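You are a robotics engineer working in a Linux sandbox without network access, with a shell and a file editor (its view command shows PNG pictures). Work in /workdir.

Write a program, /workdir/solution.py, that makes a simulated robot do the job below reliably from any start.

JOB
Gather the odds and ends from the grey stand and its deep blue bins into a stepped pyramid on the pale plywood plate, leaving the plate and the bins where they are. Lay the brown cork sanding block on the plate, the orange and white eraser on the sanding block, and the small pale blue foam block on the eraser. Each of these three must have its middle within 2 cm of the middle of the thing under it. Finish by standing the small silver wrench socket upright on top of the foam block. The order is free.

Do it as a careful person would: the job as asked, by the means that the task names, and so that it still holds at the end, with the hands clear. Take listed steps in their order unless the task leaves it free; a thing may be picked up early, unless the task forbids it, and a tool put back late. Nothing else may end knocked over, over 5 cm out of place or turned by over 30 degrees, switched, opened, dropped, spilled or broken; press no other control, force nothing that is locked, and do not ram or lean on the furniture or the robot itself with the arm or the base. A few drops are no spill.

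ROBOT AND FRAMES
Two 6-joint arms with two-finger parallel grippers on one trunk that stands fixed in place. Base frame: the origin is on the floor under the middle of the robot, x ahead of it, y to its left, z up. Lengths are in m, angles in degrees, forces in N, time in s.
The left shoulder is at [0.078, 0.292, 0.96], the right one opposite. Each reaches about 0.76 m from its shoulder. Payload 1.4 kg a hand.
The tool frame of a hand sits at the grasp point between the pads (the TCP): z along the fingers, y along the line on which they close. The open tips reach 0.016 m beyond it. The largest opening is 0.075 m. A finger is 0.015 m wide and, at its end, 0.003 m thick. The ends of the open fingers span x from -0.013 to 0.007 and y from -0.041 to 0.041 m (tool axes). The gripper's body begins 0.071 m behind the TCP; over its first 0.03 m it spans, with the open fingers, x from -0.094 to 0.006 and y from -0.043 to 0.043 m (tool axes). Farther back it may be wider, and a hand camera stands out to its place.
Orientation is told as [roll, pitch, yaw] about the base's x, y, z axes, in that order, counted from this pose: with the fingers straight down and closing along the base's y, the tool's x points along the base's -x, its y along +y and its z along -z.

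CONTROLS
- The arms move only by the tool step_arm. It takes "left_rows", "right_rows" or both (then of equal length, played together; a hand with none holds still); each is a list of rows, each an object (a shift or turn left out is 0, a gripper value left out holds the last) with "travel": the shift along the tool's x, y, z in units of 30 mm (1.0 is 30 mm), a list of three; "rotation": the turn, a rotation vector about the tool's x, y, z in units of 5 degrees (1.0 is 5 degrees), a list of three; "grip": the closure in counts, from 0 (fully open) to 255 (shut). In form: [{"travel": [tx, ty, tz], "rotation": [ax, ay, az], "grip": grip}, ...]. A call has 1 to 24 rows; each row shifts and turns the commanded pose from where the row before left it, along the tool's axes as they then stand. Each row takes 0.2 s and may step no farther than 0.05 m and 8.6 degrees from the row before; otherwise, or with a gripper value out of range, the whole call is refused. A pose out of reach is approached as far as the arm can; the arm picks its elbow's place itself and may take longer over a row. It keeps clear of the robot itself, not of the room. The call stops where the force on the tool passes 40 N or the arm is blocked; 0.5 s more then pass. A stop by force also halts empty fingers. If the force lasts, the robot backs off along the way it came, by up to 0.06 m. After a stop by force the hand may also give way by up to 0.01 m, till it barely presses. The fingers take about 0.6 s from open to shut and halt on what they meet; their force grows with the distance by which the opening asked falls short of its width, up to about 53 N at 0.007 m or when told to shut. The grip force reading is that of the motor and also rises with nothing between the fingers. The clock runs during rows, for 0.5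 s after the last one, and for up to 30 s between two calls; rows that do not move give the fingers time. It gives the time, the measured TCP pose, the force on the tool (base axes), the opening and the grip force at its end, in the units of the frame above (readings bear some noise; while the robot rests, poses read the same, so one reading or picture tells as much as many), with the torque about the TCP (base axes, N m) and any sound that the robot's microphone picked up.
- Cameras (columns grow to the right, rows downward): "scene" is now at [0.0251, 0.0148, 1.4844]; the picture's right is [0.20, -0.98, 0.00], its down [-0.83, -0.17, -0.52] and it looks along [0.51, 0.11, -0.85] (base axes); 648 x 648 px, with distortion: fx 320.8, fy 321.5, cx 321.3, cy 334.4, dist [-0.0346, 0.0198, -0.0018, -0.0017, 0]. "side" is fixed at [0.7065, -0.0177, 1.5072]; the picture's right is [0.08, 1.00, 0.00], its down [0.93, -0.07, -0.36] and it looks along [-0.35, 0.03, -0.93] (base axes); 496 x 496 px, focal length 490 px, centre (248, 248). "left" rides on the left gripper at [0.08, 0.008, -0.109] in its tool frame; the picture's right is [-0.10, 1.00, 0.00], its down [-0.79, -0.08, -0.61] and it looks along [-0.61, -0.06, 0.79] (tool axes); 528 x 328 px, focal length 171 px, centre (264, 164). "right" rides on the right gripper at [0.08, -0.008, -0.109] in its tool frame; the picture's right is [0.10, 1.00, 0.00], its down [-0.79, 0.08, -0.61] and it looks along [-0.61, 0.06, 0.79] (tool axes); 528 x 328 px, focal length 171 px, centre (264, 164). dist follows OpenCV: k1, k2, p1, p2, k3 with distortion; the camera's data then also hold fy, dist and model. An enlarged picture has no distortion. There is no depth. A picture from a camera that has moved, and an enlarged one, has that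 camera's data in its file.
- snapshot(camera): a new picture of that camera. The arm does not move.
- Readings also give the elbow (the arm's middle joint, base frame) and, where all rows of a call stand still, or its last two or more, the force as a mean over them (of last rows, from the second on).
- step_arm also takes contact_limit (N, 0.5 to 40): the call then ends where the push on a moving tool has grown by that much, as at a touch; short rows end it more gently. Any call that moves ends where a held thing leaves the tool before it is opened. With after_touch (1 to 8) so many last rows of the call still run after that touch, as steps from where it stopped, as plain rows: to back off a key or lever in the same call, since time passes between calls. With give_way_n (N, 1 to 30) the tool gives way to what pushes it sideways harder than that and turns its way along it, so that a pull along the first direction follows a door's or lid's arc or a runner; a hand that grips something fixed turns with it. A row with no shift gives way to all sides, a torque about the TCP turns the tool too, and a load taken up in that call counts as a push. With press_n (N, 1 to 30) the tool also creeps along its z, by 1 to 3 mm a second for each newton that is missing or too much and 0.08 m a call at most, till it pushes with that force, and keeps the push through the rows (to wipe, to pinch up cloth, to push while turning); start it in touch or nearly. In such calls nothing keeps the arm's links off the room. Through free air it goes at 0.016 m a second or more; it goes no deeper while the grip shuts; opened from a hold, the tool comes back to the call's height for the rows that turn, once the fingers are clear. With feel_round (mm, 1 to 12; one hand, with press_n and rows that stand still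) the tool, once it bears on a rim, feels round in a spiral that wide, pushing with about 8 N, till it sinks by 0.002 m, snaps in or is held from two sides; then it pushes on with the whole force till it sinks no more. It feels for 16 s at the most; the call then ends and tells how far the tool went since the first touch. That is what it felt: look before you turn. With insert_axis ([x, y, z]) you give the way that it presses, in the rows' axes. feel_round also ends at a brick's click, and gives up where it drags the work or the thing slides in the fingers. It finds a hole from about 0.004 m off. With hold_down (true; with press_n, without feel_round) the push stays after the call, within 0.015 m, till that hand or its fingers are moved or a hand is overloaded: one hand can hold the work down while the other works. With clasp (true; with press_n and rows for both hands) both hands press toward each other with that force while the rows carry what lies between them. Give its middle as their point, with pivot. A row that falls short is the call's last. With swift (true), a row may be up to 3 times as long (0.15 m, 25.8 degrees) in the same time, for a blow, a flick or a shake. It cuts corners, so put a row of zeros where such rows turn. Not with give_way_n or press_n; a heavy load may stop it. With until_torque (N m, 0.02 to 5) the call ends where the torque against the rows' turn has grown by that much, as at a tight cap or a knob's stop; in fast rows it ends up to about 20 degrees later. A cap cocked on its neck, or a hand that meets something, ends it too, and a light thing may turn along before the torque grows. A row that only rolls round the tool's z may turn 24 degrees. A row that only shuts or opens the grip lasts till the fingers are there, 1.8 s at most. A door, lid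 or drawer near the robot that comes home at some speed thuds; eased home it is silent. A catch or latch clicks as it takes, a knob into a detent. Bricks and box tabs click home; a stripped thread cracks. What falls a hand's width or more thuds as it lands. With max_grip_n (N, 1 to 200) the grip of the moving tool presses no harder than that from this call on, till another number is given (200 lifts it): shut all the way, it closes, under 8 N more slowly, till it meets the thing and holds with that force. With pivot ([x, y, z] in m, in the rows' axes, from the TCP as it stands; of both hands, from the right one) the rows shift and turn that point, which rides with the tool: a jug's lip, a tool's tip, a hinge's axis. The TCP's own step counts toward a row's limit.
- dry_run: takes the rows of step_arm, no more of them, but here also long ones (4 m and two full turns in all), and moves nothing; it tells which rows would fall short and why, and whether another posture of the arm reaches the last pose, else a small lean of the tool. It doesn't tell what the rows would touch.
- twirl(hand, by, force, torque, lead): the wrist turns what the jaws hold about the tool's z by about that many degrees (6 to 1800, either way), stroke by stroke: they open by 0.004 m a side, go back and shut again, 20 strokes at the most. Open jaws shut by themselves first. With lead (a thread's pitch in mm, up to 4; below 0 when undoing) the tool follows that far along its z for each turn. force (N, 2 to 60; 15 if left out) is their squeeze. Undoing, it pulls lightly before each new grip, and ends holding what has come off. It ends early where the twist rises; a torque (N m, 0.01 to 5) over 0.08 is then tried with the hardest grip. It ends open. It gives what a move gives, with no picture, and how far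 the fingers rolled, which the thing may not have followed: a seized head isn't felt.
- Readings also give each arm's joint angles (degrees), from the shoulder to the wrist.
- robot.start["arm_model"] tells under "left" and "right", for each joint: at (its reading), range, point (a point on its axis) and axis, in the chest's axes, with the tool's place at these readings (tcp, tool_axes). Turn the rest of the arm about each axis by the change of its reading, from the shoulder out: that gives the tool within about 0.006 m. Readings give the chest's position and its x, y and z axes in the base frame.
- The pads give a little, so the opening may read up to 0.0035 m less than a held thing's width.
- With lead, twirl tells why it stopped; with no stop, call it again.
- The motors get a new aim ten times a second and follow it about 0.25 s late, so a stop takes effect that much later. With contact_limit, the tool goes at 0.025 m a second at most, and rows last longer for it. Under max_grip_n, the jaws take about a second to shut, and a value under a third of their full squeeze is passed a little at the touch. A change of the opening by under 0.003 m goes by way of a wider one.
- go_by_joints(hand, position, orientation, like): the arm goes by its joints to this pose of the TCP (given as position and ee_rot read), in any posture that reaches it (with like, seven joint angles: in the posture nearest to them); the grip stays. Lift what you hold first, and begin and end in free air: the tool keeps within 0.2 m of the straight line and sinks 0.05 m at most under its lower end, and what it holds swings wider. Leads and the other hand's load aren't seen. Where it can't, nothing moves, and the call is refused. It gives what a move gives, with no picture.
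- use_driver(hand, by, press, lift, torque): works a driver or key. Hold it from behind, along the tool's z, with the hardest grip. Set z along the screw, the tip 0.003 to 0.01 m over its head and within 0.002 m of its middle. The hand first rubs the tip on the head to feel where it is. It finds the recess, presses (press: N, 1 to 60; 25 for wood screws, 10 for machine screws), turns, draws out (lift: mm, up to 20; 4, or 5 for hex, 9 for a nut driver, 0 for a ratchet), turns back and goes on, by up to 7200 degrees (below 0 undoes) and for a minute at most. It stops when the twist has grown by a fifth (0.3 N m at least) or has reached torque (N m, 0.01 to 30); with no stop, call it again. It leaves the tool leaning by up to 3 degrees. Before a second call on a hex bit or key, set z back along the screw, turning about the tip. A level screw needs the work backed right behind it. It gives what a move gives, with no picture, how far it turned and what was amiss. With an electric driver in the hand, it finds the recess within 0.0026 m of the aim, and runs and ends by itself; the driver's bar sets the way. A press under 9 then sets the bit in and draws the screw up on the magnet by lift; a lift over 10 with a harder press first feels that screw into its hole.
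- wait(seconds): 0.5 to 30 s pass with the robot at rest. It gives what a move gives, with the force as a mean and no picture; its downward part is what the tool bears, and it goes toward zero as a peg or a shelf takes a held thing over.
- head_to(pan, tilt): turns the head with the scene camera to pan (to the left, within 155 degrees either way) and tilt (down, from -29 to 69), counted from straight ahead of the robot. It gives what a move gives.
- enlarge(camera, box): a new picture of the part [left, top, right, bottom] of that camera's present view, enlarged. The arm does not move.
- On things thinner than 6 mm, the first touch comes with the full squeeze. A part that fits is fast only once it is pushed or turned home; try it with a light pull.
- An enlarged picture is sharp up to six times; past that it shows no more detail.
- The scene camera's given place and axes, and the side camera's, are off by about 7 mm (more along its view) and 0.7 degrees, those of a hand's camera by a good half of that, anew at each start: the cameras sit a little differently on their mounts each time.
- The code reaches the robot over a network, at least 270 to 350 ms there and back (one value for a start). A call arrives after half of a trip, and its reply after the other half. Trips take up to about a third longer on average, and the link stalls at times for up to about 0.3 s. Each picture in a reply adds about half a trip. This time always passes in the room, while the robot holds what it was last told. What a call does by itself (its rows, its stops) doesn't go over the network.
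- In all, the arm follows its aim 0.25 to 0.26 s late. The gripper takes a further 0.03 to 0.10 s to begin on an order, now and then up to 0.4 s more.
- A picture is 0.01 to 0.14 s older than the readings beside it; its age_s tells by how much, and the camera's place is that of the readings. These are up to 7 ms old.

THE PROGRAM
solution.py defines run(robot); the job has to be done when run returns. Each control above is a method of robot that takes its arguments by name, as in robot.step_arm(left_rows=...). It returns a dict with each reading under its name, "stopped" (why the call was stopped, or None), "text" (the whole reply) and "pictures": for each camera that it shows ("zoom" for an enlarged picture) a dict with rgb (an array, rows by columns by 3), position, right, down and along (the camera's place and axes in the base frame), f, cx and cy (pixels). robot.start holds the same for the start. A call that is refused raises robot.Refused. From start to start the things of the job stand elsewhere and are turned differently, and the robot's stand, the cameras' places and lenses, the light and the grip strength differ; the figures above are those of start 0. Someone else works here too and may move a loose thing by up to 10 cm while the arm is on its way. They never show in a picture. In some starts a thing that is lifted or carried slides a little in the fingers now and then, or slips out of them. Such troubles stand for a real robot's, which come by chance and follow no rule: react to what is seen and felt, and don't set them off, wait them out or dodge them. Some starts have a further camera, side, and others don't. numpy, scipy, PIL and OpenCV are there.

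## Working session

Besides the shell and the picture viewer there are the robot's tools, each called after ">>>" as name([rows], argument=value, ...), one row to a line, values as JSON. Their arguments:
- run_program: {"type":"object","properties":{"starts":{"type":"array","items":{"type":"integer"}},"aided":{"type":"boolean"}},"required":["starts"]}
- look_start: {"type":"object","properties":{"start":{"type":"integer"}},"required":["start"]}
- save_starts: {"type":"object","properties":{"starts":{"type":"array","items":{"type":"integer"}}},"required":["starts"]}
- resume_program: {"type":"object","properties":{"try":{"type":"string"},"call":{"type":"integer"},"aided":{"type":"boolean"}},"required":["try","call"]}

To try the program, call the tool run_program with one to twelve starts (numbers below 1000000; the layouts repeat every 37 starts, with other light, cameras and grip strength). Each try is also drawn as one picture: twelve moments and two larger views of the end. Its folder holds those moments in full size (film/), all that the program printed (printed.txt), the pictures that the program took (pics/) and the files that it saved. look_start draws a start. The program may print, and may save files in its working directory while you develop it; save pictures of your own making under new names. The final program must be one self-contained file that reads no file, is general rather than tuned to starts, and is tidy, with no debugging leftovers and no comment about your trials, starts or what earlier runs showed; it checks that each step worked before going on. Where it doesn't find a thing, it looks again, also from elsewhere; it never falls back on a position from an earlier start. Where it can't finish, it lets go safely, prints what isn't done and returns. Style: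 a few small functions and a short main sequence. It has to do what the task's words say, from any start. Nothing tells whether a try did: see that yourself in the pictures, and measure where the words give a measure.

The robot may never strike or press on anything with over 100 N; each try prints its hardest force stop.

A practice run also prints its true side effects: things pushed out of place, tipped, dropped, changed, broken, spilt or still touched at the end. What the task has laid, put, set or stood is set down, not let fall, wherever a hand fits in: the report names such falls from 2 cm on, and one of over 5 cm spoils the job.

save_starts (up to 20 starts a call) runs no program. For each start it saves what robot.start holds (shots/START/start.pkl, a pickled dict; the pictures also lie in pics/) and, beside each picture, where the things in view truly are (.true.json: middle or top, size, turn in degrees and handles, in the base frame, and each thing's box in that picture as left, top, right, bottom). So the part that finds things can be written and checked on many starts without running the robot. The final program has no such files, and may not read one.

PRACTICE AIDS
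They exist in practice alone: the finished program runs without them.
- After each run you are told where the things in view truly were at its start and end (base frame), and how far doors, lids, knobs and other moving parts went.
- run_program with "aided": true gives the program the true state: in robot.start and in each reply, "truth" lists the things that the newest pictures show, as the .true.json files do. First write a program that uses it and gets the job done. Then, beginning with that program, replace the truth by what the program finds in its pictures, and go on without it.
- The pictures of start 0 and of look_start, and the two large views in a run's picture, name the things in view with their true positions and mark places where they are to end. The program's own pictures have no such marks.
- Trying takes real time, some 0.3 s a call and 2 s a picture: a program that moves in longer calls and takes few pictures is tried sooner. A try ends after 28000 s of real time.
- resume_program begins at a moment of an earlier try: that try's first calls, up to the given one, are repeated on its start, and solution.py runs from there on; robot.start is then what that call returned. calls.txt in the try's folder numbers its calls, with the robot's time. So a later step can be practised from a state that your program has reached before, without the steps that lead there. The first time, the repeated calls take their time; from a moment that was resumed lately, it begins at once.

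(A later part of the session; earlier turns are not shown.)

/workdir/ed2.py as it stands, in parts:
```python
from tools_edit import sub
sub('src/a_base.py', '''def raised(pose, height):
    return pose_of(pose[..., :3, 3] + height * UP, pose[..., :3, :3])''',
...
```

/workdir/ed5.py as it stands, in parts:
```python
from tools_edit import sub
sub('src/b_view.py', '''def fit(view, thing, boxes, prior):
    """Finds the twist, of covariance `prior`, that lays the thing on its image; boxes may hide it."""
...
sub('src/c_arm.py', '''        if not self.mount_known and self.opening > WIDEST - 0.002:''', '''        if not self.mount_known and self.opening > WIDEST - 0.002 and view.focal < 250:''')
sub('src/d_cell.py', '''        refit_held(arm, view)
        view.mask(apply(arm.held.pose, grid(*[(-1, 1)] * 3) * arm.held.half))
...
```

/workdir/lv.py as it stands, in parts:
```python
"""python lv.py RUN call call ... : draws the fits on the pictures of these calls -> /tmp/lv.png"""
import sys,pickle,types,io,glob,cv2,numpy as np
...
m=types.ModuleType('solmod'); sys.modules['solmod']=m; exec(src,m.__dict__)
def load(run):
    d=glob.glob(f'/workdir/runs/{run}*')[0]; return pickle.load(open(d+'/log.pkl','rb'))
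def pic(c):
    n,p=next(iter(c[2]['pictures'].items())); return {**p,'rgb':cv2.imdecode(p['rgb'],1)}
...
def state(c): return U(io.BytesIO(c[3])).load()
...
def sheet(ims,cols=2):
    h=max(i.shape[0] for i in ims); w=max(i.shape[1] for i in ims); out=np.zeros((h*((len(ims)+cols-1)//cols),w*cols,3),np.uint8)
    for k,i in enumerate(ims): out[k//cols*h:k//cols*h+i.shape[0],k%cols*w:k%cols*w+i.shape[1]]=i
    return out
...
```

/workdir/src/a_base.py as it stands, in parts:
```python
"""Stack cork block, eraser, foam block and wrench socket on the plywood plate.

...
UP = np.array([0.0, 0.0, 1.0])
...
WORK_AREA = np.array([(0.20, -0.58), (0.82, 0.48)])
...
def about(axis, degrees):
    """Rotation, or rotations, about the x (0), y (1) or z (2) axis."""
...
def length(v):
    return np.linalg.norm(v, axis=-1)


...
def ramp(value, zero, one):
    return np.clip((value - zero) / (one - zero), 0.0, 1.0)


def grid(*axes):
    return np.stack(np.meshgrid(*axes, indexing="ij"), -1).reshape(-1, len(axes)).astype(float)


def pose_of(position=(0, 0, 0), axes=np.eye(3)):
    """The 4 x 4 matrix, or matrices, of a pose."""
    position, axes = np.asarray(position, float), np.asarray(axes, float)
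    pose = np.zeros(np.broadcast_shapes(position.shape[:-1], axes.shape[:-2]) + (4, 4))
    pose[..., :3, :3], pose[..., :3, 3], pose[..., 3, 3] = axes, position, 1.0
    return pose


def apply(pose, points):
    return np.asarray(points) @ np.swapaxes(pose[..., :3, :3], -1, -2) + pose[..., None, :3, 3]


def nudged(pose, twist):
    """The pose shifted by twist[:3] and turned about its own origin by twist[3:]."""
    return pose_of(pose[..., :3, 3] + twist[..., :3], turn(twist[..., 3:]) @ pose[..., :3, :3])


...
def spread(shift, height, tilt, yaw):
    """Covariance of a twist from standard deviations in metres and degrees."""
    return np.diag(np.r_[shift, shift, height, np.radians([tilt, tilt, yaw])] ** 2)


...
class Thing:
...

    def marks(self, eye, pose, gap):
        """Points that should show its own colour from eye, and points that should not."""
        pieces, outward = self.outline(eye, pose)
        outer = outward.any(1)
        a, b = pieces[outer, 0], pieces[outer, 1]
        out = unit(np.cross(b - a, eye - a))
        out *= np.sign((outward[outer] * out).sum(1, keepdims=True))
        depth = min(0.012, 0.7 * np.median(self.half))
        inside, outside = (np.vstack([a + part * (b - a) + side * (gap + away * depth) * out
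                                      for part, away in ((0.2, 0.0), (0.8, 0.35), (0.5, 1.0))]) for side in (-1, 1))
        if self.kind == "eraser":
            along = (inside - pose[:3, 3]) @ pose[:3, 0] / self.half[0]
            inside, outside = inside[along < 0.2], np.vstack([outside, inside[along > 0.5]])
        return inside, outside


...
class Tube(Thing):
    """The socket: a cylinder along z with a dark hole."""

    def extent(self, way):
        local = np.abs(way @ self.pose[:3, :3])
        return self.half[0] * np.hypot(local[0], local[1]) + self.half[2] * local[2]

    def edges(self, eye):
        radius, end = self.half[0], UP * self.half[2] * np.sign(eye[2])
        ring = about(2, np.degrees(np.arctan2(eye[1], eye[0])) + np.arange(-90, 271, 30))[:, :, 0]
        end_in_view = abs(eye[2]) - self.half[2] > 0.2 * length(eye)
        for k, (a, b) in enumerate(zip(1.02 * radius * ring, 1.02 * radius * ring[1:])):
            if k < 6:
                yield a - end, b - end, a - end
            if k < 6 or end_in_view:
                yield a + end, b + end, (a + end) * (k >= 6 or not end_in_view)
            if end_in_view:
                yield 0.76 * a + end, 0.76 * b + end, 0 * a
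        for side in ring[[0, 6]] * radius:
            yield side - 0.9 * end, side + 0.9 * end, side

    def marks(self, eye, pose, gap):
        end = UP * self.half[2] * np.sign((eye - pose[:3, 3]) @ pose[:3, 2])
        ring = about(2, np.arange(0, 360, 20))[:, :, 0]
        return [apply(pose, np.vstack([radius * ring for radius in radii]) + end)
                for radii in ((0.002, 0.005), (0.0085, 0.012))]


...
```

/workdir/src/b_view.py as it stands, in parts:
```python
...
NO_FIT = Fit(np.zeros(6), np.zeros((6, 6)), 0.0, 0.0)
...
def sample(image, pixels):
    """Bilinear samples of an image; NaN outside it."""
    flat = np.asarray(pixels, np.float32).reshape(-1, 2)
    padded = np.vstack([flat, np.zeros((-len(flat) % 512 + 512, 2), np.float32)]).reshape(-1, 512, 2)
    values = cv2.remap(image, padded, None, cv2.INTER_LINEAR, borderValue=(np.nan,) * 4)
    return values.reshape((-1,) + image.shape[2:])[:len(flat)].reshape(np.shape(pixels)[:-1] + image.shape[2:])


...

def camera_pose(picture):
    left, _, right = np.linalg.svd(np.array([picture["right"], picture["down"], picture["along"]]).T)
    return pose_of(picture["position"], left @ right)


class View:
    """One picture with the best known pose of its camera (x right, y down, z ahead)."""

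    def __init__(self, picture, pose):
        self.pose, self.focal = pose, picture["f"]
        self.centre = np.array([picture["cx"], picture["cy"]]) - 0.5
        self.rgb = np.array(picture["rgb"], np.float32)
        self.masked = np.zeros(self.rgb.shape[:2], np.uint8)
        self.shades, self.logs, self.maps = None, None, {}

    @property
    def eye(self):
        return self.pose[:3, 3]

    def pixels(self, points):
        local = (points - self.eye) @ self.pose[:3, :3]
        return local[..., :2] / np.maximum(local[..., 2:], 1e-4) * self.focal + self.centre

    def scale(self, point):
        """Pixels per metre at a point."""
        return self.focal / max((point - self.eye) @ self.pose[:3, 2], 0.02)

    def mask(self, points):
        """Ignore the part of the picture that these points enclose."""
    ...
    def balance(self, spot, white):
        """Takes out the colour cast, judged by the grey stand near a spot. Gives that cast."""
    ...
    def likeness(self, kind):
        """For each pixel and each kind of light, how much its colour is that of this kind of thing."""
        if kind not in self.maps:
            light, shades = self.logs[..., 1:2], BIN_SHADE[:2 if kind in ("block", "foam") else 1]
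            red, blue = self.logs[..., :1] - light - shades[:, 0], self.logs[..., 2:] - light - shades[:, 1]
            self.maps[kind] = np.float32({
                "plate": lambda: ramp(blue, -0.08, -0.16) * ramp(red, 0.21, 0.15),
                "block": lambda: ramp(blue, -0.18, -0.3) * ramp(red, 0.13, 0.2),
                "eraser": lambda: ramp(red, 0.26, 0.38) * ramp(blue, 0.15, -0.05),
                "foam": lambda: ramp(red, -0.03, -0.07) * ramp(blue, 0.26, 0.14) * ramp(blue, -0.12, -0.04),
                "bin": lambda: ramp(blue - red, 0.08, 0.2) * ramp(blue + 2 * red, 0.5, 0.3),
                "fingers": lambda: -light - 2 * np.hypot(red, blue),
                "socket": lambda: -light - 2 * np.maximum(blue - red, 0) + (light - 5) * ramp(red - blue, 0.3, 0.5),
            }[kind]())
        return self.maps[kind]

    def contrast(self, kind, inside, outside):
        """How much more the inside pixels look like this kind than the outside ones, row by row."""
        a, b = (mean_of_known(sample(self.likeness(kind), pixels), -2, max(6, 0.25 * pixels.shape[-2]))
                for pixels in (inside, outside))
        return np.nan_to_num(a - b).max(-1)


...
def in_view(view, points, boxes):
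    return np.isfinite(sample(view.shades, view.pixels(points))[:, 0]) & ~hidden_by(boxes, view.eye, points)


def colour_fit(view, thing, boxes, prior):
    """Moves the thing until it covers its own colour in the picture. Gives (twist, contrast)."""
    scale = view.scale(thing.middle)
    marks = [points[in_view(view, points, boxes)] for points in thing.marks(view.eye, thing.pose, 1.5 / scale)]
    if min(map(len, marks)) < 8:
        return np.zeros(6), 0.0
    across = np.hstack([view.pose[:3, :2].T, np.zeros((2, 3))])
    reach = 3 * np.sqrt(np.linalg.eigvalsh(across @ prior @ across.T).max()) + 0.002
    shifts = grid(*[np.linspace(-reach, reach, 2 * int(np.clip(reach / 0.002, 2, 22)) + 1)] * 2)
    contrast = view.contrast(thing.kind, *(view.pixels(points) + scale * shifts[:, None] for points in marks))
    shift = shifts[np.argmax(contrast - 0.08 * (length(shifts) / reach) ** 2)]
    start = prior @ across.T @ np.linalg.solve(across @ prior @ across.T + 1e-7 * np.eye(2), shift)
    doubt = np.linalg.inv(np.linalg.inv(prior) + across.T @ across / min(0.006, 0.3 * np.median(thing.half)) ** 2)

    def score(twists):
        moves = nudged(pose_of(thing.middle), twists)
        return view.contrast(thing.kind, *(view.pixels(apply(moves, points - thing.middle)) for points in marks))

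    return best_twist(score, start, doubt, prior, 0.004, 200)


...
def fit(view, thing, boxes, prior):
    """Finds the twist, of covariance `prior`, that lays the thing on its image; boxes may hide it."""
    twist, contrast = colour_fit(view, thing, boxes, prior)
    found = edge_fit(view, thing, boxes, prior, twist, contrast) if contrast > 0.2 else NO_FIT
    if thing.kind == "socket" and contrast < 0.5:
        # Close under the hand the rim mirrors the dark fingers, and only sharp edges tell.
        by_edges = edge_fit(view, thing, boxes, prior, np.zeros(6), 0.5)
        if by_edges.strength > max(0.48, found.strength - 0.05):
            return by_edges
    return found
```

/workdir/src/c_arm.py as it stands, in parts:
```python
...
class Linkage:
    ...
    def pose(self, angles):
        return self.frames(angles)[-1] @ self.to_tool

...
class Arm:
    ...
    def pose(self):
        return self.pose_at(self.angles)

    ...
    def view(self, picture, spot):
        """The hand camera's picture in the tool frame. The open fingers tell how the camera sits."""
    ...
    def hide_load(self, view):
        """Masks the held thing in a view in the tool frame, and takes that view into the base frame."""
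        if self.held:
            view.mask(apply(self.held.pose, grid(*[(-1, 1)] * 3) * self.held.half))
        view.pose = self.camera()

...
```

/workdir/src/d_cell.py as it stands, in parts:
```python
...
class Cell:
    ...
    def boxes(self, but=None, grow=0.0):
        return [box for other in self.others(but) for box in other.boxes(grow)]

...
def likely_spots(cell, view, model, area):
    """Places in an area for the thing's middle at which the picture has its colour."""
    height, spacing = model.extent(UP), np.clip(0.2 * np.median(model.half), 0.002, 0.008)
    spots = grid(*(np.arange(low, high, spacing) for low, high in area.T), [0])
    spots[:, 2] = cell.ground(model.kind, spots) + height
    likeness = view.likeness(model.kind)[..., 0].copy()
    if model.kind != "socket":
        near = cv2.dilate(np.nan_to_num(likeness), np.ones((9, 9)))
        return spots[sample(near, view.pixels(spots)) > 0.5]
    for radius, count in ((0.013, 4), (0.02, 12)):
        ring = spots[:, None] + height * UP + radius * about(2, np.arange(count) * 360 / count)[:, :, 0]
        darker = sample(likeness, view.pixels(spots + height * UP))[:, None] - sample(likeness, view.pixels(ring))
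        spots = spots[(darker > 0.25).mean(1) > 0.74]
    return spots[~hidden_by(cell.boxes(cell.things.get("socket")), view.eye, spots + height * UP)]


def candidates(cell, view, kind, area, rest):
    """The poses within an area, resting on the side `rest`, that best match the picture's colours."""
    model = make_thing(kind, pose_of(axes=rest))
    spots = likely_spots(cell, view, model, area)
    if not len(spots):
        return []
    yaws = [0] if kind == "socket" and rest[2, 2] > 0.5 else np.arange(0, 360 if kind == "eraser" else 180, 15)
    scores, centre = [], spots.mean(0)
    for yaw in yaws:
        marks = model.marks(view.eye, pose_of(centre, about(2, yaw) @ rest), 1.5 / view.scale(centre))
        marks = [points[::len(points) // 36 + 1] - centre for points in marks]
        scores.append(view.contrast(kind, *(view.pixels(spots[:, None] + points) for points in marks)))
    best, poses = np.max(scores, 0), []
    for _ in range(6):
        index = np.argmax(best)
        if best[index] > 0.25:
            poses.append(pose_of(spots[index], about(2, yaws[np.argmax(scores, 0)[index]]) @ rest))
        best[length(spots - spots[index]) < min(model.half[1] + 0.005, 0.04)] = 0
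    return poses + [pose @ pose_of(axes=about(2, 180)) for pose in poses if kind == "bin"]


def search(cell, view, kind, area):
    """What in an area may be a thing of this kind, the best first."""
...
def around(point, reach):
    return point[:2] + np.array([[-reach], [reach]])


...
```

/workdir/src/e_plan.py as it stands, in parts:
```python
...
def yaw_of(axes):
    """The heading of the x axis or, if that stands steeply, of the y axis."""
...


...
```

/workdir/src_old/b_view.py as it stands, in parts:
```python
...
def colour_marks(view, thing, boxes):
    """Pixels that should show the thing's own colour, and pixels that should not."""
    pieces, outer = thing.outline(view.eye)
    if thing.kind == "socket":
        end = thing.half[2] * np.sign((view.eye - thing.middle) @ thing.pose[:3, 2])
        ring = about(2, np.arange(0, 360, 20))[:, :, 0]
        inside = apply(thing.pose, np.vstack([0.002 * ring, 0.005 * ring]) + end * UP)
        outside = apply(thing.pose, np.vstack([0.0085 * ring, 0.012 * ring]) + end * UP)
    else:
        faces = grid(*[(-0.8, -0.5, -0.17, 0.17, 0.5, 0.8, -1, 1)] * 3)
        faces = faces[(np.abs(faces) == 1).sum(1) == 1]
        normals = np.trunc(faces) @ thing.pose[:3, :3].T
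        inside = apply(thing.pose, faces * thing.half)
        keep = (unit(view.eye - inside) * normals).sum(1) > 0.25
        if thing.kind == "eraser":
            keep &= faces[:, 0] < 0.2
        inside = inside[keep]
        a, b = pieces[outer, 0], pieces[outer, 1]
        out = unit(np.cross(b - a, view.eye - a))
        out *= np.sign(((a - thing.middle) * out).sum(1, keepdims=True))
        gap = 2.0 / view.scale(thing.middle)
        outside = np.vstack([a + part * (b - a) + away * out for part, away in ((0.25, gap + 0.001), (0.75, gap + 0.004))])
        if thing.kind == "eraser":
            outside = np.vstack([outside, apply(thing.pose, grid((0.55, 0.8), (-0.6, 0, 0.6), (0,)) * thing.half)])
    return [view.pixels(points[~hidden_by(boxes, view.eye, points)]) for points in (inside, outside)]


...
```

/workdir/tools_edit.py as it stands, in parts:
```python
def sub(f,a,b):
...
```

```bash
cd /workdir && grep -v "    move" runs/013_start14/trace.txt | cut -c1-180 | awk '/DROP eraser/{f=1} f' | grep -v "look . z0.7[89]" | head -90
```

```text
[ 73 122.5] DROP eraser
[ 74 123.9]    TRUTH moved block [-1. -3.  0.] tilt 0
[ 74 123.9]     grip 0.0411 -> 0.0414 [ 9.3  9.  93.5]
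[ 75 125.3]     grip 0.0000 -> 0.0000 [ 9.7  9.4 93.5]
[ 77 127.2]   look l z0.708 jump [ 3.9 -1.9 -0.3] held [0. 0.] 0.0 era:0.00/0.00/0 era:0.00/0.00/0 era:0.00/0.00/0 blo:0.97/0.60/1 pla:0.98/0.58/2 bin:0.83/0.62/3
[ 77 127.2] TROUBLE the eraser is not between the fingers
[ 78 129.1]     grip 0.0450 -> 0.0448 
[ 81 134.2]   head True era:0.95/0.74/0 [356.9 -25.1 606. ] [ -6.1 -24.1  -7. ]
[ 81 134.2] PICK eraser right 0.3 y83 p-4 r-0 to block
[ 82 139.2]     grip 0.0520 -> 0.0519 
[ 84 144.1]   look r z0.696 jump [-6.7  6.8  1.1]  era:1.00/0.60/14 blo:0.95/0.59/3 pla:1.00/0.65/2 soc:0.88/0.46/2
[ 86 146.2]   look r z0.681 jump [-0.9  0.4  0.1]  era:0.99/0.69/3 blo:0.95/0.59/1 pla:1.00/0.65/0 soc:0.92/0.44/1
[ 86 146.2]  plan 0.3 w52 y80 p-4 r0 [-7.4 -0.  14. ]
[ 88 148.8]   look r z0.639 jump [-1.6  0.7  0. ]  era:1.00/0.66/2 blo:0.94/0.60/1 pla:1.00/0.66/1 soc:1.02/0.35/0
[ 90 150.8]   look r z0.620 jump [-0.7  1.1  0.2]  era:0.95/0.66/3 blo:0.93/0.63/0 pla:1.00/0.67/0
[ 91 154.1]     grip 0.0000 -> 0.0216 [-10.4 -22.2  -7.5]
[ 92 156.4]    TRUTH moved block [ 0. -2.  0.] tilt 0
[ 92 156.4]    TRUTH moved plate [ 0. -2.  0.] tilt 0
[ 92 156.4] PLACE eraser
[ 94 159.8]   look r z0.706 jump [ 0.8 -2.4  0.2] held [0. 0.] 0.0 era:0.91/0.27/1 era:0.91/0.33/3 era:0.94/0.29/2 blo:0.99/0.60/0 pla:1.00/0.66/2 bin:0.53/0.61/3 bin:0.86/0.59/2
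[ 97 163.4]   look r z0.673 jump [-1.8  0.1 -1.7] held [0. 0.] 0.0 era:0.86/0.32/0 era:0.88/0.32/1 era:0.90/0.33/2 blo:1.00/0.58/4 pla:0.98/0.66/1 bin:0.79/0.58/1
[100 168.3]     grip 0.0516 -> 0.0513 [-28.6  -0.9   0.8]
[102 170.3]   look r z0.713 jump [-0.6 -0.8  1. ]  era:0.71/0.50/0 blo:0.92/0.52/0 pla:1.00/0.58/1 soc:0.62/0.63/1 bin:0.55/0.61/1 bin:0.85/0.56/1
[102 170.3] PLACED eraser believed [-0.2 -1.3 21.4] true [23. -2. 21.]
[102 170.3] PICK foam left 0.7 y-91 p12 r0 to eraser
[104 177.2]     grip 0.0650 -> 0.0646 
[106 181.1]   look l z0.768 jump [ 0.4 -0.9 -1.2]  foa:0.96/0.73/0 bin:0.65/0.77/1
[106 181.1]  plan 0.2 w65 y-91 p12 r-0 [-0.   5.5 12.2]
[108 183.9]   look l z0.683 jump [ 0.  -0.2 -0.2]  foa:0.94/0.74/0
[112 188.5]   look l z0.652 jump [ 0.4  1.5 -0.6]  foa:0.94/0.75/2
[114 190.6]   look l z0.628 jump [ 0.1  0.1 -0. ]  foa:0.89/0.73/0
[115 194.4]     grip 0.0000 -> 0.0348 [-0.5 -5.  -1.3]
[116 196.9] PLACE foam
[117 201.2] DROP foam
[118 202.6]    THUD
[118 202.6]     grip 0.0548 -> 0.0547 [ -5.1  -1.  102.4]
[119 204.2]     grip 0.0000 -> 0.0001 [ -4.9  -1.  101.7]
[121 206.1]   look l z0.727 jump [ 1.6 -2.1  2.3] held [0. 0.] 0.0 foa:0.00/0.00/0 foa:0.00/0.00/0 foa:0.00/0.00/0 era:0.88/0.59/1 blo:0.87/0.61/0 pla:1.00/0.63/2 soc:0.86/0.49/2
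[121 206.1] TROUBLE the foam is not between the fingers
[122 208.3]     grip 0.0450 -> 0.0452 
[125 213.5]   head True foa:0.95/0.58/0 [409.8  -7.2 611. ] [-7.2 -4.2 -0. ]
[125 213.5] PICK foam right 0.4 y88 p0 r0 to eraser
[126 218.7]     grip 0.0650 -> 0.0653 
[128 223.7]   look r z0.679 jump [-3.3  3.3  0.6]  foa:0.72/0.51/3 era:0.69/0.61/3 blo:0.89/0.59/3 pla:0.98/0.66/2 soc:1.00/0.50/3
[128 223.7]  plan 0.0 w65 y88 p0 r-0 [-0.  -3.8 11.7]
[131 227.2]   look r z0.649 jump [-0.1  0.3  0.4]  foa:0.64/0.47/0 era:0.72/0.61/1 blo:0.88/0.58/1 pla:0.97/0.65/1 soc:0.87/0.43/1
[133 229.4]   look r z0.626 jump [-0.5  0.7  0.3]  foa:0.62/0.49/1 era:0.71/0.61/1 blo:0.88/0.62/0 pla:0.98/0.64/0
[134 233.5]     grip 0.0000 -> 0.0345 [-6.1 -2.6 -1.1]
[135 235.3] PLACE foam
[137 237.4]   look r z0.726 jump [2.5 0.6 0.3] held [0.7 0.6] 0.9 foa:0.99/0.74/1 era:0.84/0.39/1 blo:0.85/0.56/0 pla:1.00/0.53/0 soc:0.84/0.60/1
[140 240.9]   look r z0.692 jump [-0.9  1.1 -0.9] held [0.1 0. ] 0.7 foa:0.99/0.73/0 era:0.89/0.46/1 blo:0.85/0.54/1 pla:1.00/0.51/0 soc:0.89/0.52/2
[144 246.9]     grip 0.0645 -> 0.0645 [-8.8 -3.2 -1.4]
[146 248.8]   look r z0.728 jump [ 1.2 -1.2  1.1]  foa:0.95/0.61/0 era:0.83/0.53/1 blo:0.86/0.57/0 pla:1.00/0.52/1 soc:0.83/0.59/0
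[146 248.8] PLACED foam believed [-0.2 -2.2 17. ] true [-22.   2.  17.]
[146 248.8] PICK socket right 0.0 y75 p0 r-0 to foam
[147 252.8]     grip 0.0486 -> 0.0485 
[149 255.0]   look r z0.682 jump [-4.4 -2.6 -3.1]  soc:0.85/0.52/6 foa:0.89/0.55/1 blo:0.91/0.63/0 pla:1.00/0.48/2 bin:1.00/0.69/5
[149 255.0]  plan 0.0 w49 y75 p-0 r-0 [-1.2 -3.8 10.8]
[151 257.5]   look r z0.660 jump [2.2 1.6 0.2]  soc:0.59/0.41/5 foa:0.87/0.54/4 blo:0.92/0.71/2 pla:1.00/0.54/3 bin:0.99/0.68/3
[154 260.9]   look r z0.625 jump [ 0.5  1.3 -0.4]  soc:0.50/0.58/2 foa:0.87/0.62/1 pla:1.00/0.53/1
[156 265.1]     grip 0.0000 -> 0.0184 [-10.2  -9.7  -1.8]
[157 266.8] PLACE socket
[158 269.0] DROP socket
[159 270.4]    TRUTH moved block [-5.  0.  0.] tilt 0
[159 270.4]    TRUTH moved eraser [-3.  0.  0.] tilt 0
[159 270.4]    TRUTH moved foam [-3.  0.  0.] tilt 0
[159 270.4]    THUD
[159 270.4]     grip 0.0384 -> 0.0386 [ 22.   78.2 128.4]
[160 271.9]     grip 0.0000 -> 0.0000 [ 21.7  77.7 128.7]
[162 274.1]   look r z0.744 jump [-4.5  2.3  0.8] held [0. 0.] 0.0 soc:0.00/0.00/0 soc:0.00/0.00/0 soc:0.00/0.00/0 foa:0.97/0.70/1 era:0.79/0.51/1 blo:0.84/0.56/3 pla:1.00/0.51/1
[162 274.1] TROUBLE the socket is not between the fingers
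[163 276.1]     grip 0.0450 -> 0.0453 
[167 280.4]   head False soc:1.27/0.18/8 [516.7 436.3 609.2] [ 73.7 610.3   1.2]
[167 280.4] INSPECT [336.  265.  662.8] ['socket']
[172 286.5]   locate socket False soc:0.00/0.00/0
[172 286.5] INSPECT [507.  262.1 662.4] ['socket']
[174 291.3]   look l z0.806 jump [ 0.6 -1.9 -2.3]  pla:0.97/0.62/2 bin:0.79/0.66/5 bin:0.69/0.60/2
[176 291.3]   locate socket False soc:0.80/0.34/0
[176 291.3] INSPECT [400. 100.] ['socket']
[178 296.0]   locate socket False soc:0.00/0.00/0
[178 296.0] INSPECT [ 400. -100.] ['socket']
[180 300.1]   locate socket False soc:0.27/0.22/0
[180 300.1] INSPECT [ 400. -300.] ['socket']
[185 309.3]   locate socket False soc:0.71/0.23/0
[185 309.3] INSPECT [620. 100.] ['socket']
[187 315.4]   look r z0.774 jump [2.9 2.3 2.9]  bin:0.71/0.68/7 bin:0.51/0.62/1
[187 315.4]   locate socket False soc:0.26/0.23/1
[187 315.4] INSPECT [ 620. -100.] ['socket']
[189 321.3]   locate socket False pla:0.99/0.63/2
[189 321.3] INSPECT [ 620. -300.] ['socket']
```

```bash
cd /workdir && grep -v "    move\|  look" runs/013_start8/trace.txt | cut -c1-150 | awk '/DROP eraser/{f=1} f' | head -60
```

```text
[ 73 135.9] DROP eraser
[ 74 137.4]    THUD
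[ 74 137.4]     grip 0.0413 -> 0.0413 [ 10.   -7.8 152.2]
[ 75 138.9]     grip 0.0000 -> 0.0000 [ 10.5  -8.1 152.5]
[ 77 140.8] TROUBLE the eraser is not between the fingers
[ 78 143.1]     grip 0.0450 -> 0.0447 
[ 81 147.7]   head True era:0.93/0.69/0 [445.1 121.  606. ] [-0.9  2.  -0. ]
[ 81 147.7] PICK eraser left 10.4 y-82 p0 r6 to block
[ 82 181.1]     grip 0.0750 -> 0.0748 
[ 84 185.1]  plan 10.0 w75 y-82 p-0 r6 [ 0.7 -3.6 14.9]
[ 94 205.5]    TRUTH moved block [-1. -2.  0.] tilt 0
[ 94 205.5]     grip 0.0000 -> 0.0637 [-0.1  0.7  0.4]
[ 95 208.6] PLACE eraser
[105 221.8]     grip 0.0750 -> 0.0748 [-1.1 -2.4  0. ]
[107 223.9] PLACED eraser believed [ 0.7  2.3 21. ] true [ 2.  3. 21.]
[107 223.9] PICK foam left 2.9 y-74 p24 r3 to eraser
[108 230.9]     grip 0.0490 -> 0.0491 
[112 240.7]  plan 2.7 w49 y-75 p24 r3 [ 1.6  7.  12.1]
[120 255.9]     grip 0.0000 -> 0.0354 [ 0.9  2.8 -0. ]
[121 258.3] PLACE foam
[122 261.7] DROP foam
[123 263.2]     grip 0.0545 -> 0.0547 [ -0.5 -23.2 129.1]
[124 264.8]     grip 0.0000 -> 0.0000 [ -0.6 -23.3 129. ]
[126 266.8] TROUBLE the foam is not between the fingers
[127 268.9]     grip 0.0450 -> 0.0452 
[130 273.5]   head True foa:0.91/0.61/0 [499.4 126.7 611. ] [0.4 1.7 0. ]
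[130 273.5] PICK foam left 5.9 y-91 p-4 r6 to eraser
[131 289.2]     grip 0.0650 -> 0.0655 
[135 302.1]  plan 5.5 w65 y-91 p0 r-0 [-0.3  3.8 16.7]
[143 323.1]    TRUTH moved block [-3. -2.  0.] tilt 0
[143 323.1]    TRUTH moved eraser [-2. -1.  0.] tilt 180
[143 323.1]     grip 0.0000 -> 0.0348 [ 0.2  3.3 -2. ]
[144 326.7] PLACE foam
[152 338.8]     grip 0.0648 -> 0.0643 [-1.4  1.1 -1.6]
[154 340.7] PLACED foam believed [-0.7  2.1 17.2] true [-1.  1. 17.]
[154 340.7] PICK socket right 0.6 y0 p20 r-0 to foam
[156 350.1]     grip 0.0486 -> 0.0491 
[158 354.9]  plan 0.6 w49 y0 p20 r-0 [-6.1  0.5 11.2]
[163 363.5]     grip 0.0000 -> 0.0164 [ 3.9 -0.9 -0.1]
[164 365.2] PLACE socket
[165 367.5] DROP socket
[166 369.0]    THUD
[166 369.0]     grip 0.0364 -> 0.0362 [ 27.2 160.6 131.1]
[167 370.5]     grip 0.0000 -> 0.0000 [ 28.3 161.5 131.1]
[169 372.8] TROUBLE the socket is not between the fingers
[170 375.4]     grip 0.0450 -> 0.0446 
[173 380.5]   head False soc:1.15/0.31/6 [777.5 320.3 614. ] [292.5 506.3   5. ]
[175 380.5]   head False soc:1.22/0.31/2 [817.8 379.1 609.2] [332.8 565.1   0.2]
[175 380.5] INSPECT [387.5 260.1 662.6] ['socket']
[180 387.7]   locate socket False soc:0.87/0.15/18
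[180 387.7] INSPECT [556.8 261.  662.7] ['socket']
[184 394.9]   locate socket False soc:0.00/0.00/0
[184 394.9] INSPECT [400. 100.] ['socket']
[188 399.8]   locate socket False soc:0.79/0.27/0
[188 399.8] INSPECT [ 400. -100.] ['socket']
[191 405.0]   locate socket False soc:0.74/0.20/0
[191 405.0] INSPECT [ 400. -300.] ['socket']
[194 415.9]   locate socket False soc:0.38/0.18/0
[194 415.9] INSPECT [620. 100.] ['socket']
[197 424.8]   locate socket False soc:0.48/0.15/7
```

```bash
cd /workdir && cat > sk2.py <<'EOF'
from lv import *
ims=[]
def crop(run,name,lo,hi,maxn):
    calls,fits=load(run); out=[]
    for n,c in enumerate(calls):
        if not(lo<=n<=hi) or not c[2]['pictures']: continue
        t=[t for t in c[2].get('truth') or [] if t['name']==name]
        if not t: continue
        p=pic(c); v=m.View(p,m.camera_pose(p)); P=np.array(t[0]['centre']); px=v.pixels(P); s=v.scale(P)
        h,w=p['rgb'].shape[:2]
        if not(5<px[0]<w-5 and 5<px[1]<h-5) or s<340: continue
        r=int(0.06*s); im=cv2.resize(cv2.getRectSubPix(p['rgb'],(2*r,2*r),tuple(map(float,px)))[...,::-1],(240,240),interpolation=cv2.INTER_CUBIC)
        cv2.putText(im,f'{n} {c[1].get("camera")} {s:.0f} t{t[0]["tilt"]} {w}x{h}',(2,14),0,.45,(0,255,255),1); out.append(im)
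    k=max(1,len(out)//maxn); return out[::k][:maxn]
ims=crop('013_start8','wrench socket',168,434,14)+crop('013_start14','wrench socket',163,225,7)+crop('013_start14','eraser',78,90,4)+crop('013_start14','eraser',93,103,3)
cv2.imwrite('/tmp/lv.png',sheet(ims,7)); print('ok',len(ims))
EOF
python sk2.py; grep -v "    move\|  look" runs/013_start14/trace.txt | cut -c1-150 | tail -22
```

```text
ok 28
[196 330.1]   head False soc:1.20/0.32/0 [239.3 416.8 609.2] [-203.7  590.8    1.2]
[196 330.1] INSPECT [336.6 264.6 662.8] ['socket']
[201 336.9]   locate socket False soc:0.90/0.36/0
[201 336.9] INSPECT [507.7 261.  662.4] ['socket']
[205 342.0]   locate socket False soc:0.78/0.28/1
[205 342.0] INSPECT [400. 100.] ['socket']
[207 347.1]   locate socket False soc:0.00/0.00/0
[207 347.1] INSPECT [ 400. -100.] ['socket']
[210 350.5]   locate socket True soc:0.65/0.55/0 [ 431.5 -180.6  609.2] yaw-168 [-11.5  -6.6   1.2] 12.0
[210 350.5] PICK socket right 0.7 y-78 p28 r0 to foam
[212 358.4]     grip 0.0485 -> 0.0485 
[214 362.6]  plan 0.4 w49 y-79 p28 r-0 [-0.  12.5  8.1]
[221 372.6]     grip 0.0000 -> 0.0185 [-13.2  -6.   -0. ]
[222 374.2] PLACE socket
[233 391.7]     grip 0.0485 -> 0.0483 [-10.7  -3.3   0.1]
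[235 393.6] PLACED socket believed [ 1.4  0.3 25. ] true [ 2. -1. 25.]
[237 399.0]   head True pla:0.97/0.66/4 [373.2 -77.5 606.2] [-9.8 -4.5  0.2]
[237 399.0]   head True blo:0.82/0.59/0 [370.  -79.7 626.6] [-10.   -4.7  -0.4]
[237 399.0]   head False era:0.00/0.00/0 [372.6 -80.3 648.5] [-32.4  -3.3   0.5]
[237 399.0]   head False foa:0.00/0.00/0 [372.6 -81.3 665.3] [-10.4  -6.3   1.3]
[237 399.0]   head True soc:1.11/0.56/1 [374.6 -80.5 690.3] [-10.4  -4.5   1.3]
[237 399.0] END
```

View /tmp/lv.png

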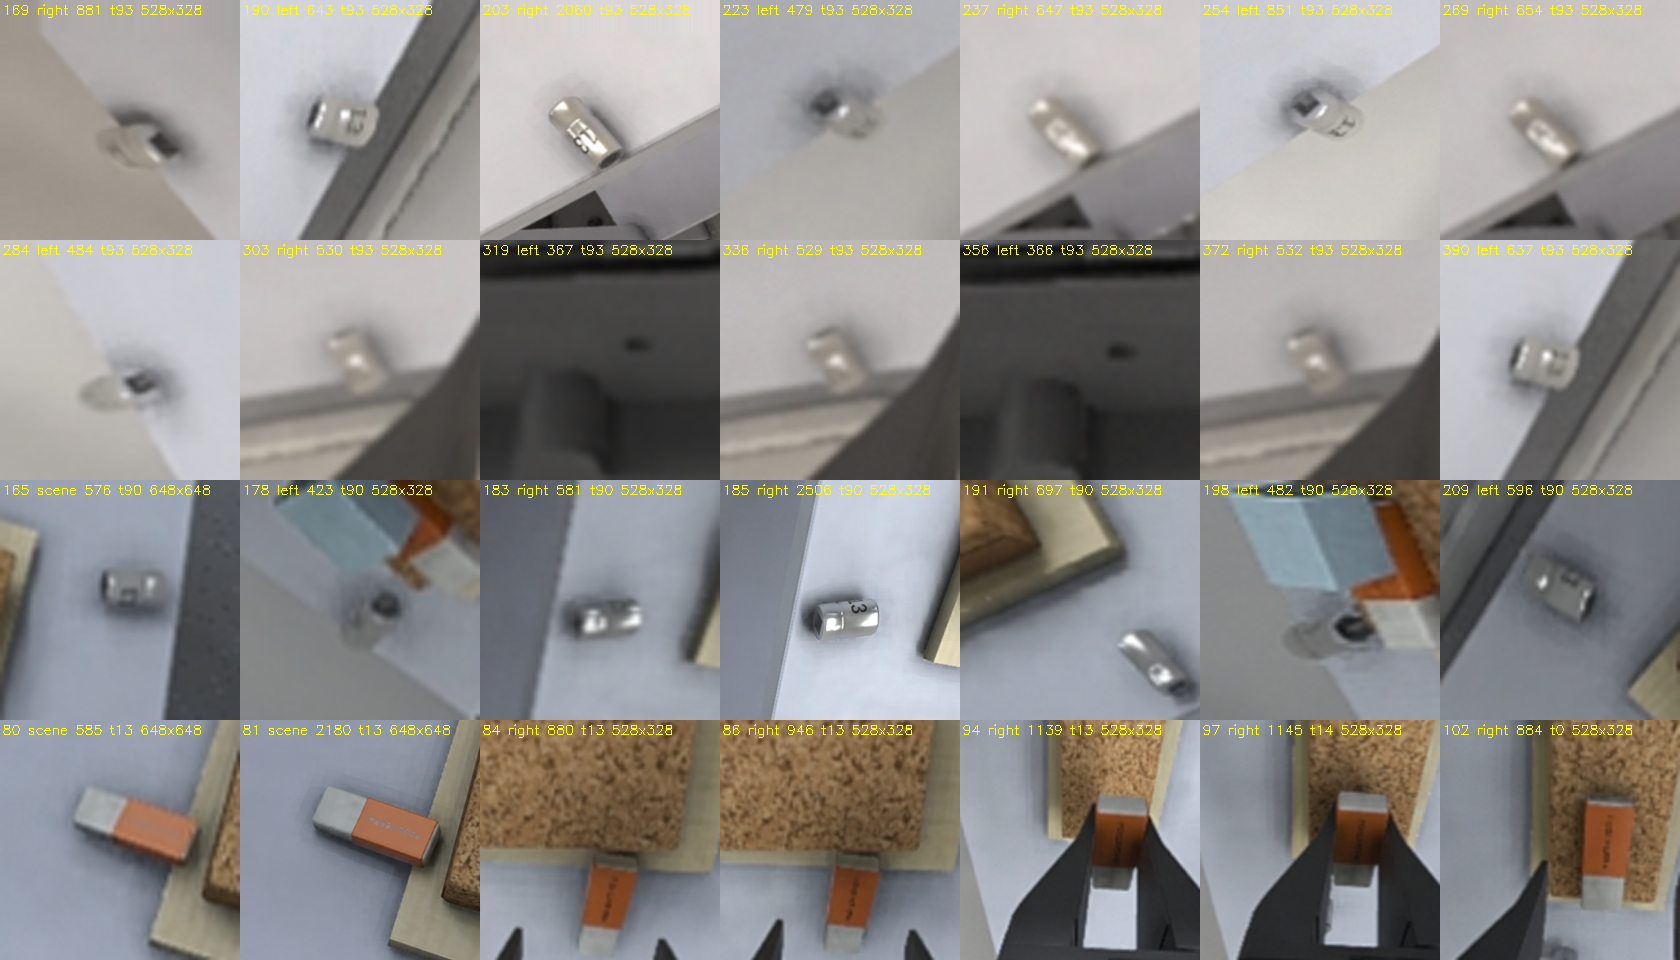

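```bash
cd /workdir && cat > ed6.py <<'EOF'
from tools_edit import sub
sub('src/a_base.py', '''    @property
    def middle(self):''', '''    @property
    def colour(self):
        return self.kind

    @property
    def middle(self):''')
sub('src/a_base.py', '''    """The socket: a cylinder along z with a dark hole."""

''', '''    """The socket: a cylinder along z. Upright it shows a dark hole, on its side only glints."""

    @property
    def colour(self):
        return "hole" if abs(self.pose[2, 2]) > 0.6 else "glint"

''')
sub('src/a_base.py', '''    def marks(self, eye, pose, gap):
        end = UP''', '''    def marks(self, eye, pose, gap):
        if self.colour == "glint":
            return super().marks(eye, pose, 2 * gap + 0.001)
        end = UP''')
sub('src/b_view.py', '''                "socket": lambda: -light - 2 * np.maximum(blue - red, 0) + (light - 5) * ramp(red - blue, 0.3, 0.5),
''', '''                "white": lambda: ramp(np.hypot(red, blue), 0.3, 0.18),
                "hole": lambda: -light - 2 * np.maximum(blue - red, 0) + (light - 5) * ramp(red - blue, 0.3, 0.5),
                "glint": lambda: 1.5 * busyness(light) * ramp(np.abs(red - blue), 0.45, 0.3),
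''')
sub('src/b_view.py', '''BIN_SHADE[:2 if kind in ("block", "foam") else 1]''', '''BIN_SHADE[:2 if kind in ("block", "foam", "white") else 1]''')
sub('src/b_view.py', '''def camera_pose(picture):''', '''def busyness(image):
    """From 0 where the image is smooth toward 1 where it is full of detail."""
    slope = np.hypot(*np.gradient(image[..., 0]))
    return cv2.GaussianBlur(slope / (slope + 0.04), (0, 0), 1.2)[..., None]


def camera_pose(picture):''')
sub('src/b_view.py', '''    contrast = view.contrast(thing.kind, *(view.pixels(points) + scale''', '''    contrast = view.contrast(thing.colour, *(view.pixels(points) + scale''')
sub('src/b_view.py', '''        return view.contrast(thing.kind, *(view.pixels(apply(moves''', '''        return view.contrast(thing.colour, *(view.pixels(apply(moves''')
sub('src/b_view.py', '''    if thing.kind == "socket" and contrast < 0.5:''', '''    if thing.kind == "eraser":
        end = apply(nudged(thing.pose, found.twist), thing.half * grid((0.6, 0.8), (-0.4, 0, 0.4), [0]))
        end = end[in_view(view, end, boxes)]
        if len(end) > 2 and np.nan_to_num(sample(view.likeness("white"), view.pixels(end))).mean(0).max() < 0.3:
            return NO_FIT
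    if thing.kind == "socket" and contrast < 0.5:''')
sub('src/d_cell.py', '''    likeness = view.likeness(model.kind)[..., 0].copy()
    if model.kind != "socket":
        near = cv2.dilate(np.nan_to_num(likeness), np.ones((9, 9)))
        return spots[sample(near, view.pixels(spots)) > 0.5]
    for radius, count in ((0.013, 4), (0.02, 12)):
        ring = spots[:, None] + height * UP + radius * about(2, np.arange(count) * 360 / count)[:, :, 0]
        darker = sample(likeness, view.pixels(spots + height * UP))[:, None] - sample(likeness, view.pixels(ring))
        spots = spots[(darker > 0.25).mean(1) > 0.74]
''', '''    likeness = view.likeness(model.colour)[..., 0].copy()
    if model.kind != "socket":
        near = cv2.dilate(np.nan_to_num(likeness), np.ones((9, 9)))
        return spots[sample(near, view.pixels(spots)) > 0.5]
    lift, rings = (height, ((0.013, 4), (0.02, 12))) if model.colour == "hole" else (0.0, ((0.028, 6), (0.024, 12)))
    for radius, count in rings:
        ring = spots[:, None] + lift * UP + radius * about(2, np.arange(count) * 360 / count)[:, :, 0]
        more = sample(likeness, view.pixels(spots + lift * UP))[:, None] - sample(likeness, view.pixels(ring))
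        spots = spots[(more > 0.25).mean(1) > (0.74 if lift else 0.6)]
''')
sub('src/d_cell.py', '''        marks = model.marks(view.eye, pose_of(centre''', '''        marks = model.marks(view.eye, pose_of(centre''')
sub('src/d_cell.py', '''scores.append(view.contrast(kind, *''', '''scores.append(view.contrast(model.colour, *''')
sub('src/d_cell.py', '''yaws = [0] if kind == "socket" and rest[2, 2] > 0.5 else''', '''yaws = [0] if model.colour == "hole" else''')
EOF
python ed6.py && ./build.sh && cat > sk3.py <<'EOF'
"""offline search for a kind on logged pictures: python sk3.py RUN kind lo hi"""
from lv import *
import time
np.set_printoptions(precision=0,suppress=True,linewidth=200)
NM={'socket':'wrench socket','eraser':'eraser','foam':'foam offcut','block':'sanding block'}
def mkview(cell,c):
    p=pic(c); cam=c[1]['camera']
    if cam=='scene':
        v=m.View(p,m.nudged(m.camera_pose(p),cell.head.error.value)); v.balance(m.WORK_AREA.mean(0),cell.head.white); return v
    arm=cell.arms[cam=='right']; v=arm.view(p,cell.things['plate'].middle); arm.hide_load(v); return v
if __name__=='__main__':
  run,kind,lo,hi=sys.argv[1],sys.argv[2],int(sys.argv[3]),int(sys.argv[4])
  calls,fits=load(run); last=None
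  for n,c in enumerate(calls):
    t=[t for t in c[2].get('truth') or [] if t['name']==NM[kind]]
    if t: last=t[0]
    if not(lo<=n<=hi) or not c[2]['pictures'] or c[3] is None: continue
    cell=state(c); cell.things.pop(kind,None); v=mkview(cell,c); P=np.array(last['centre'])
    px=v.pixels(P); h,w=v.rgb.shape[:2]
    if not(5<px[0]<w-5 and 5<px[1]<h-5) or v.scale(P)<450: continue
    area=m.WORK_AREA if c[1]['camera']=='scene' and v.scale(P)<1000 else m.around(P,.15 if v.scale(P)<1500 else .04)
    t0=time.time(); fs=m.search(cell,v,kind,area); out=[]
    for th in fs[:4]:
        f=m.fit(v,th,cell.boxes(None,.001),m.spread(.003,.002,.5,5))
        out.append(f'{m.length((th.middle-P)[:2])*1000:.0f}mm r{np.argmax(abs(th.pose[2,:3]))} y{m.yaw_of(th.pose):.0f} {f.contrast:.2f}/{f.strength:.2f}')
    print(n,c[1]['camera'],f'{v.scale(P):.0f}',f'{time.time()-t0:.1f}s',last['yaw'],' | '.join(out),flush=True)
EOF
(python sk3.py 013_start14 socket 163 212 > /tmp/a.txt; python sk3.py 013_start14 eraser 80 86 >> /tmp/a.txt) & python sk3.py 013_start8 socket 170 275 > /tmp/b.txt; wait; cat /tmp/a.txt /tmp/b.txt
```

```text
1742 solution.py
165 scene 559 1.8s 12.0 126mm r1 y173 0.78/0.31 | 594mm r2 y0 0.95/0.34
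169 left 479 0.4s 12.0 64mm r2 y-0 0.50/0.54 | 48mm r2 y-0 0.50/0.57 | 105mm r2 y-0 0.70/0.47
180 left 602 0.4s 12.0 107mm r1 y167 0.56/0.48 | 121mm r1 y-10 0.50/0.51 | 89mm r1 y171 0.59/0.35
183 right 545 0.7s 12.0 90mm r1 y84 0.57/0.35 | 67mm r2 y-1 0.00/0.00 | 35mm r2 y2 0.44/0.32
185 right 2363 0.5s 12.0 
189 right 523 0.4s 12.0 102mm r1 y-5 0.78/0.66 | 88mm r1 y172 0.75/0.67
191 right 639 0.6s 12.0 56mm r2 y-2 0.93/0.30
193 scene 559 2.0s 12.0 126mm r1 y175 0.78/0.45 | 594mm r2 y0 0.97/0.33 | 563mm r1 y19 0.50/0.51 | 614mm r2 y0 0.78/0.36
198 left 476 0.5s 12.0 62mm r2 y0 0.74/0.56 | 45mm r2 y0 0.71/0.49 | 102mm r2 y-0 0.66/0.49
207 left 581 0.5s 12.0 123mm r1 y-9 0.52/0.22 | 27mm r2 y-0 0.69/0.32
209 left 603 0.6s 12.0 106mm r1 y170 0.53/0.55 | 89mm r1 y-7 0.60/0.44 | 117mm r1 y168 0.50/0.50
210 left 1714 0.5s 12.0 12mm r1 y10 0.50/0.53
80 scene 569 1.3s 79.0 25mm r2 y-100 1.00/0.58 | 26mm r2 y-96 1.00/0.58 | 25mm r1 y-92 0.94/0.59 | 5mm r2 y86 1.00/0.53
81 scene 2121 0.6s 79.0 25mm r2 y-97 0.95/0.74 | 26mm r2 y-97 0.95/0.74 | 3mm r2 y84 0.97/0.56 | 7mm r1 y98 0.86/0.27
84 right 788 0.8s 79.0 22mm r2 y-102 0.95/0.69 | 26mm r2 y-102 1.00/0.69 | 22mm r2 y-106 0.95/0.62 | 15mm r2 y79 0.95/0.47
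86 right 826 0.8s 79.0 31mm r2 y-104 0.98/0.73 | 26mm r2 y-103 1.00/0.69 | 7mm r2 y75 1.00/0.55 | 36mm r1 y-102 0.66/0.71
172 scene 548 1.6s -167.0 244mm r1 y11 0.96/0.60 | 628mm r1 y166 1.09/0.28 | 586mm r2 y0 0.64/0.49 | 641mm r1 y-175 0.74/0.29
177 left 484 0.4s -167.0 
186 left 485 0.4s -167.0 33mm r2 y-0 0.42/0.37
190 left 633 0.4s -167.0 55mm r1 y-177 0.36/0.33 | 72mm r1 y162 0.40/0.16
194 right 518 0.4s -167.0 
197 left 652 0.4s -167.0 33mm r2 y0 0.60/0.34
200 right 527 0.3s -167.0 146mm r1 y0 0.75/0.31 | 119mm r1 y3 0.39/0.32
202 right 652 0.7s -167.0 39mm r2 y-0 0.65/0.32 | 39mm r2 y-0 0.65/0.32 | 4mm r1 y12 0.58/0.45 | 41mm r1 y66 0.60/0.32
203 right 2055 0.5s -167.0 
205 scene 552 1.9s -167.0 243mm r1 y14 0.95/0.54 | 584mm r2 y-0 0.63/0.56 | 631mm r2 y0 0.81/0.43 | 622mm r1 y40 0.73/0.35
209 scene 552 1.3s -167.0 244mm r1 y15 0.96/0.48 | 631mm r2 y0 0.83/0.45 | 584mm r2 y-0 0.64/0.53 | 617mm r1 y36 0.65/0.34
214 left 481 0.4s -167.0 
223 left 483 0.4s -167.0 32mm r2 y-0 0.41/0.35
225 left 635 0.4s -167.0 1mm r1 y12 0.50/0.60 | 10mm r1 y119 0.36/0.30
229 right 520 0.4s -167.0 12mm r1 y29 0.52/0.30
232 left 659 0.4s -167.0 
235 right 529 0.3s -167.0 144mm r1 y-4 0.75/0.30
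237 right 644 0.6s -167.0 4mm r1 y10 0.55/0.45 | 43mm r1 y65 0.63/0.32
239 scene 552 1.7s -167.0 243mm r1 y14 0.96/0.48 | 606mm r1 y12 0.00/0.00 | 584mm r2 y-0 0.63/0.53 | 632mm r2 y0 0.72/0.43
244 left 478 0.4s -167.0 
253 left 482 0.4s -167.0 31mm r2 y-0 0.42/0.35
254 left 860 0.4s -167.0 1mm r1 y20 0.53/0.29 | 2mm r1 y11 0.54/0.34
256 left 631 0.4s -167.0 74mm r1 y165 0.41/0.34
261 right 520 0.4s -167.0 9mm r1 y14 0.54/0.32
264 left 657 0.3s -167.0 
267 right 526 0.2s -167.0 
269 right 651 0.5s -167.0 3mm r1 y10 0.56/0.43 | 39mm r2 y-0 0.65/0.31 | 39mm r2 y-0 0.65/0.30 | 42mm r1 y66 0.59/0.38
270 right 2092 0.4s -167.0 
272 scene 552 0.9s -167.0 606mm r1 y12 0.00/0.00 | 243mm r1 y15 0.95/0.48 | 583mm r2 y-0 0.64/0.55 | 631mm r2 y0 0.83/0.41
275 scene 552 0.8s -167.0 244mm r1 y15 0.96/0.56 | 584mm r2 y-0 0.65/0.55 | 632mm r2 y0 0.71/0.40 | 616mm r1 y34 0.69/0.39
```

```bash
cd /workdir && cat > sk4.py <<'EOF'
from sk3 import *
ims=[]
for run,ns in (('013_start14',(165,183,185,189,209,210)),('013_start8',(172,190,202,203,225,254))):
    calls,fits=load(run)
    for n in ns:
        c=calls[n]; cell=state(c); v=mkview(cell,c)
        P=np.array([t for k in range(n,0,-1) for t in calls[k][2].get('truth') or [] if t['name']=='wrench socket'][0]['centre'])
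        s=v.scale(P); px=v.pixels(P); r=int(.075*s)
        g=v.logs[...,1]; sg=max(1.0,0.0008*s); g2=cv2.GaussianBlur(g,(0,0),sg-.99) 
        sl=np.hypot(*np.gradient(g2))*min(s,1200)/600
        b=cv2.GaussianBlur(sl/(sl+.04),(0,0),max(1.2,.002*s))
        a=cv2.resize(cv2.getRectSubPix(np.uint8(v.rgb),(2*r,2*r),tuple(map(float,px)))[...,::-1],(200,200),interpolation=cv2.INTER_CUBIC)
        e=cv2.resize(cv2.getRectSubPix(np.uint8(np.nan_to_num(b)*255),(2*r,2*r),tuple(map(float,px))),(200,200))
        cv2.putText(a,f'{n} {s:.0f}',(2,14),0,.5,(0,255,255),1)
        ims+=[a,cv2.applyColorMap(e,cv2.COLORMAP_JET)]
cv2.imwrite('/tmp/lv.png',sheet(ims,8)); print('ok')
EOF
python sk4.py
```

```text
ok
```

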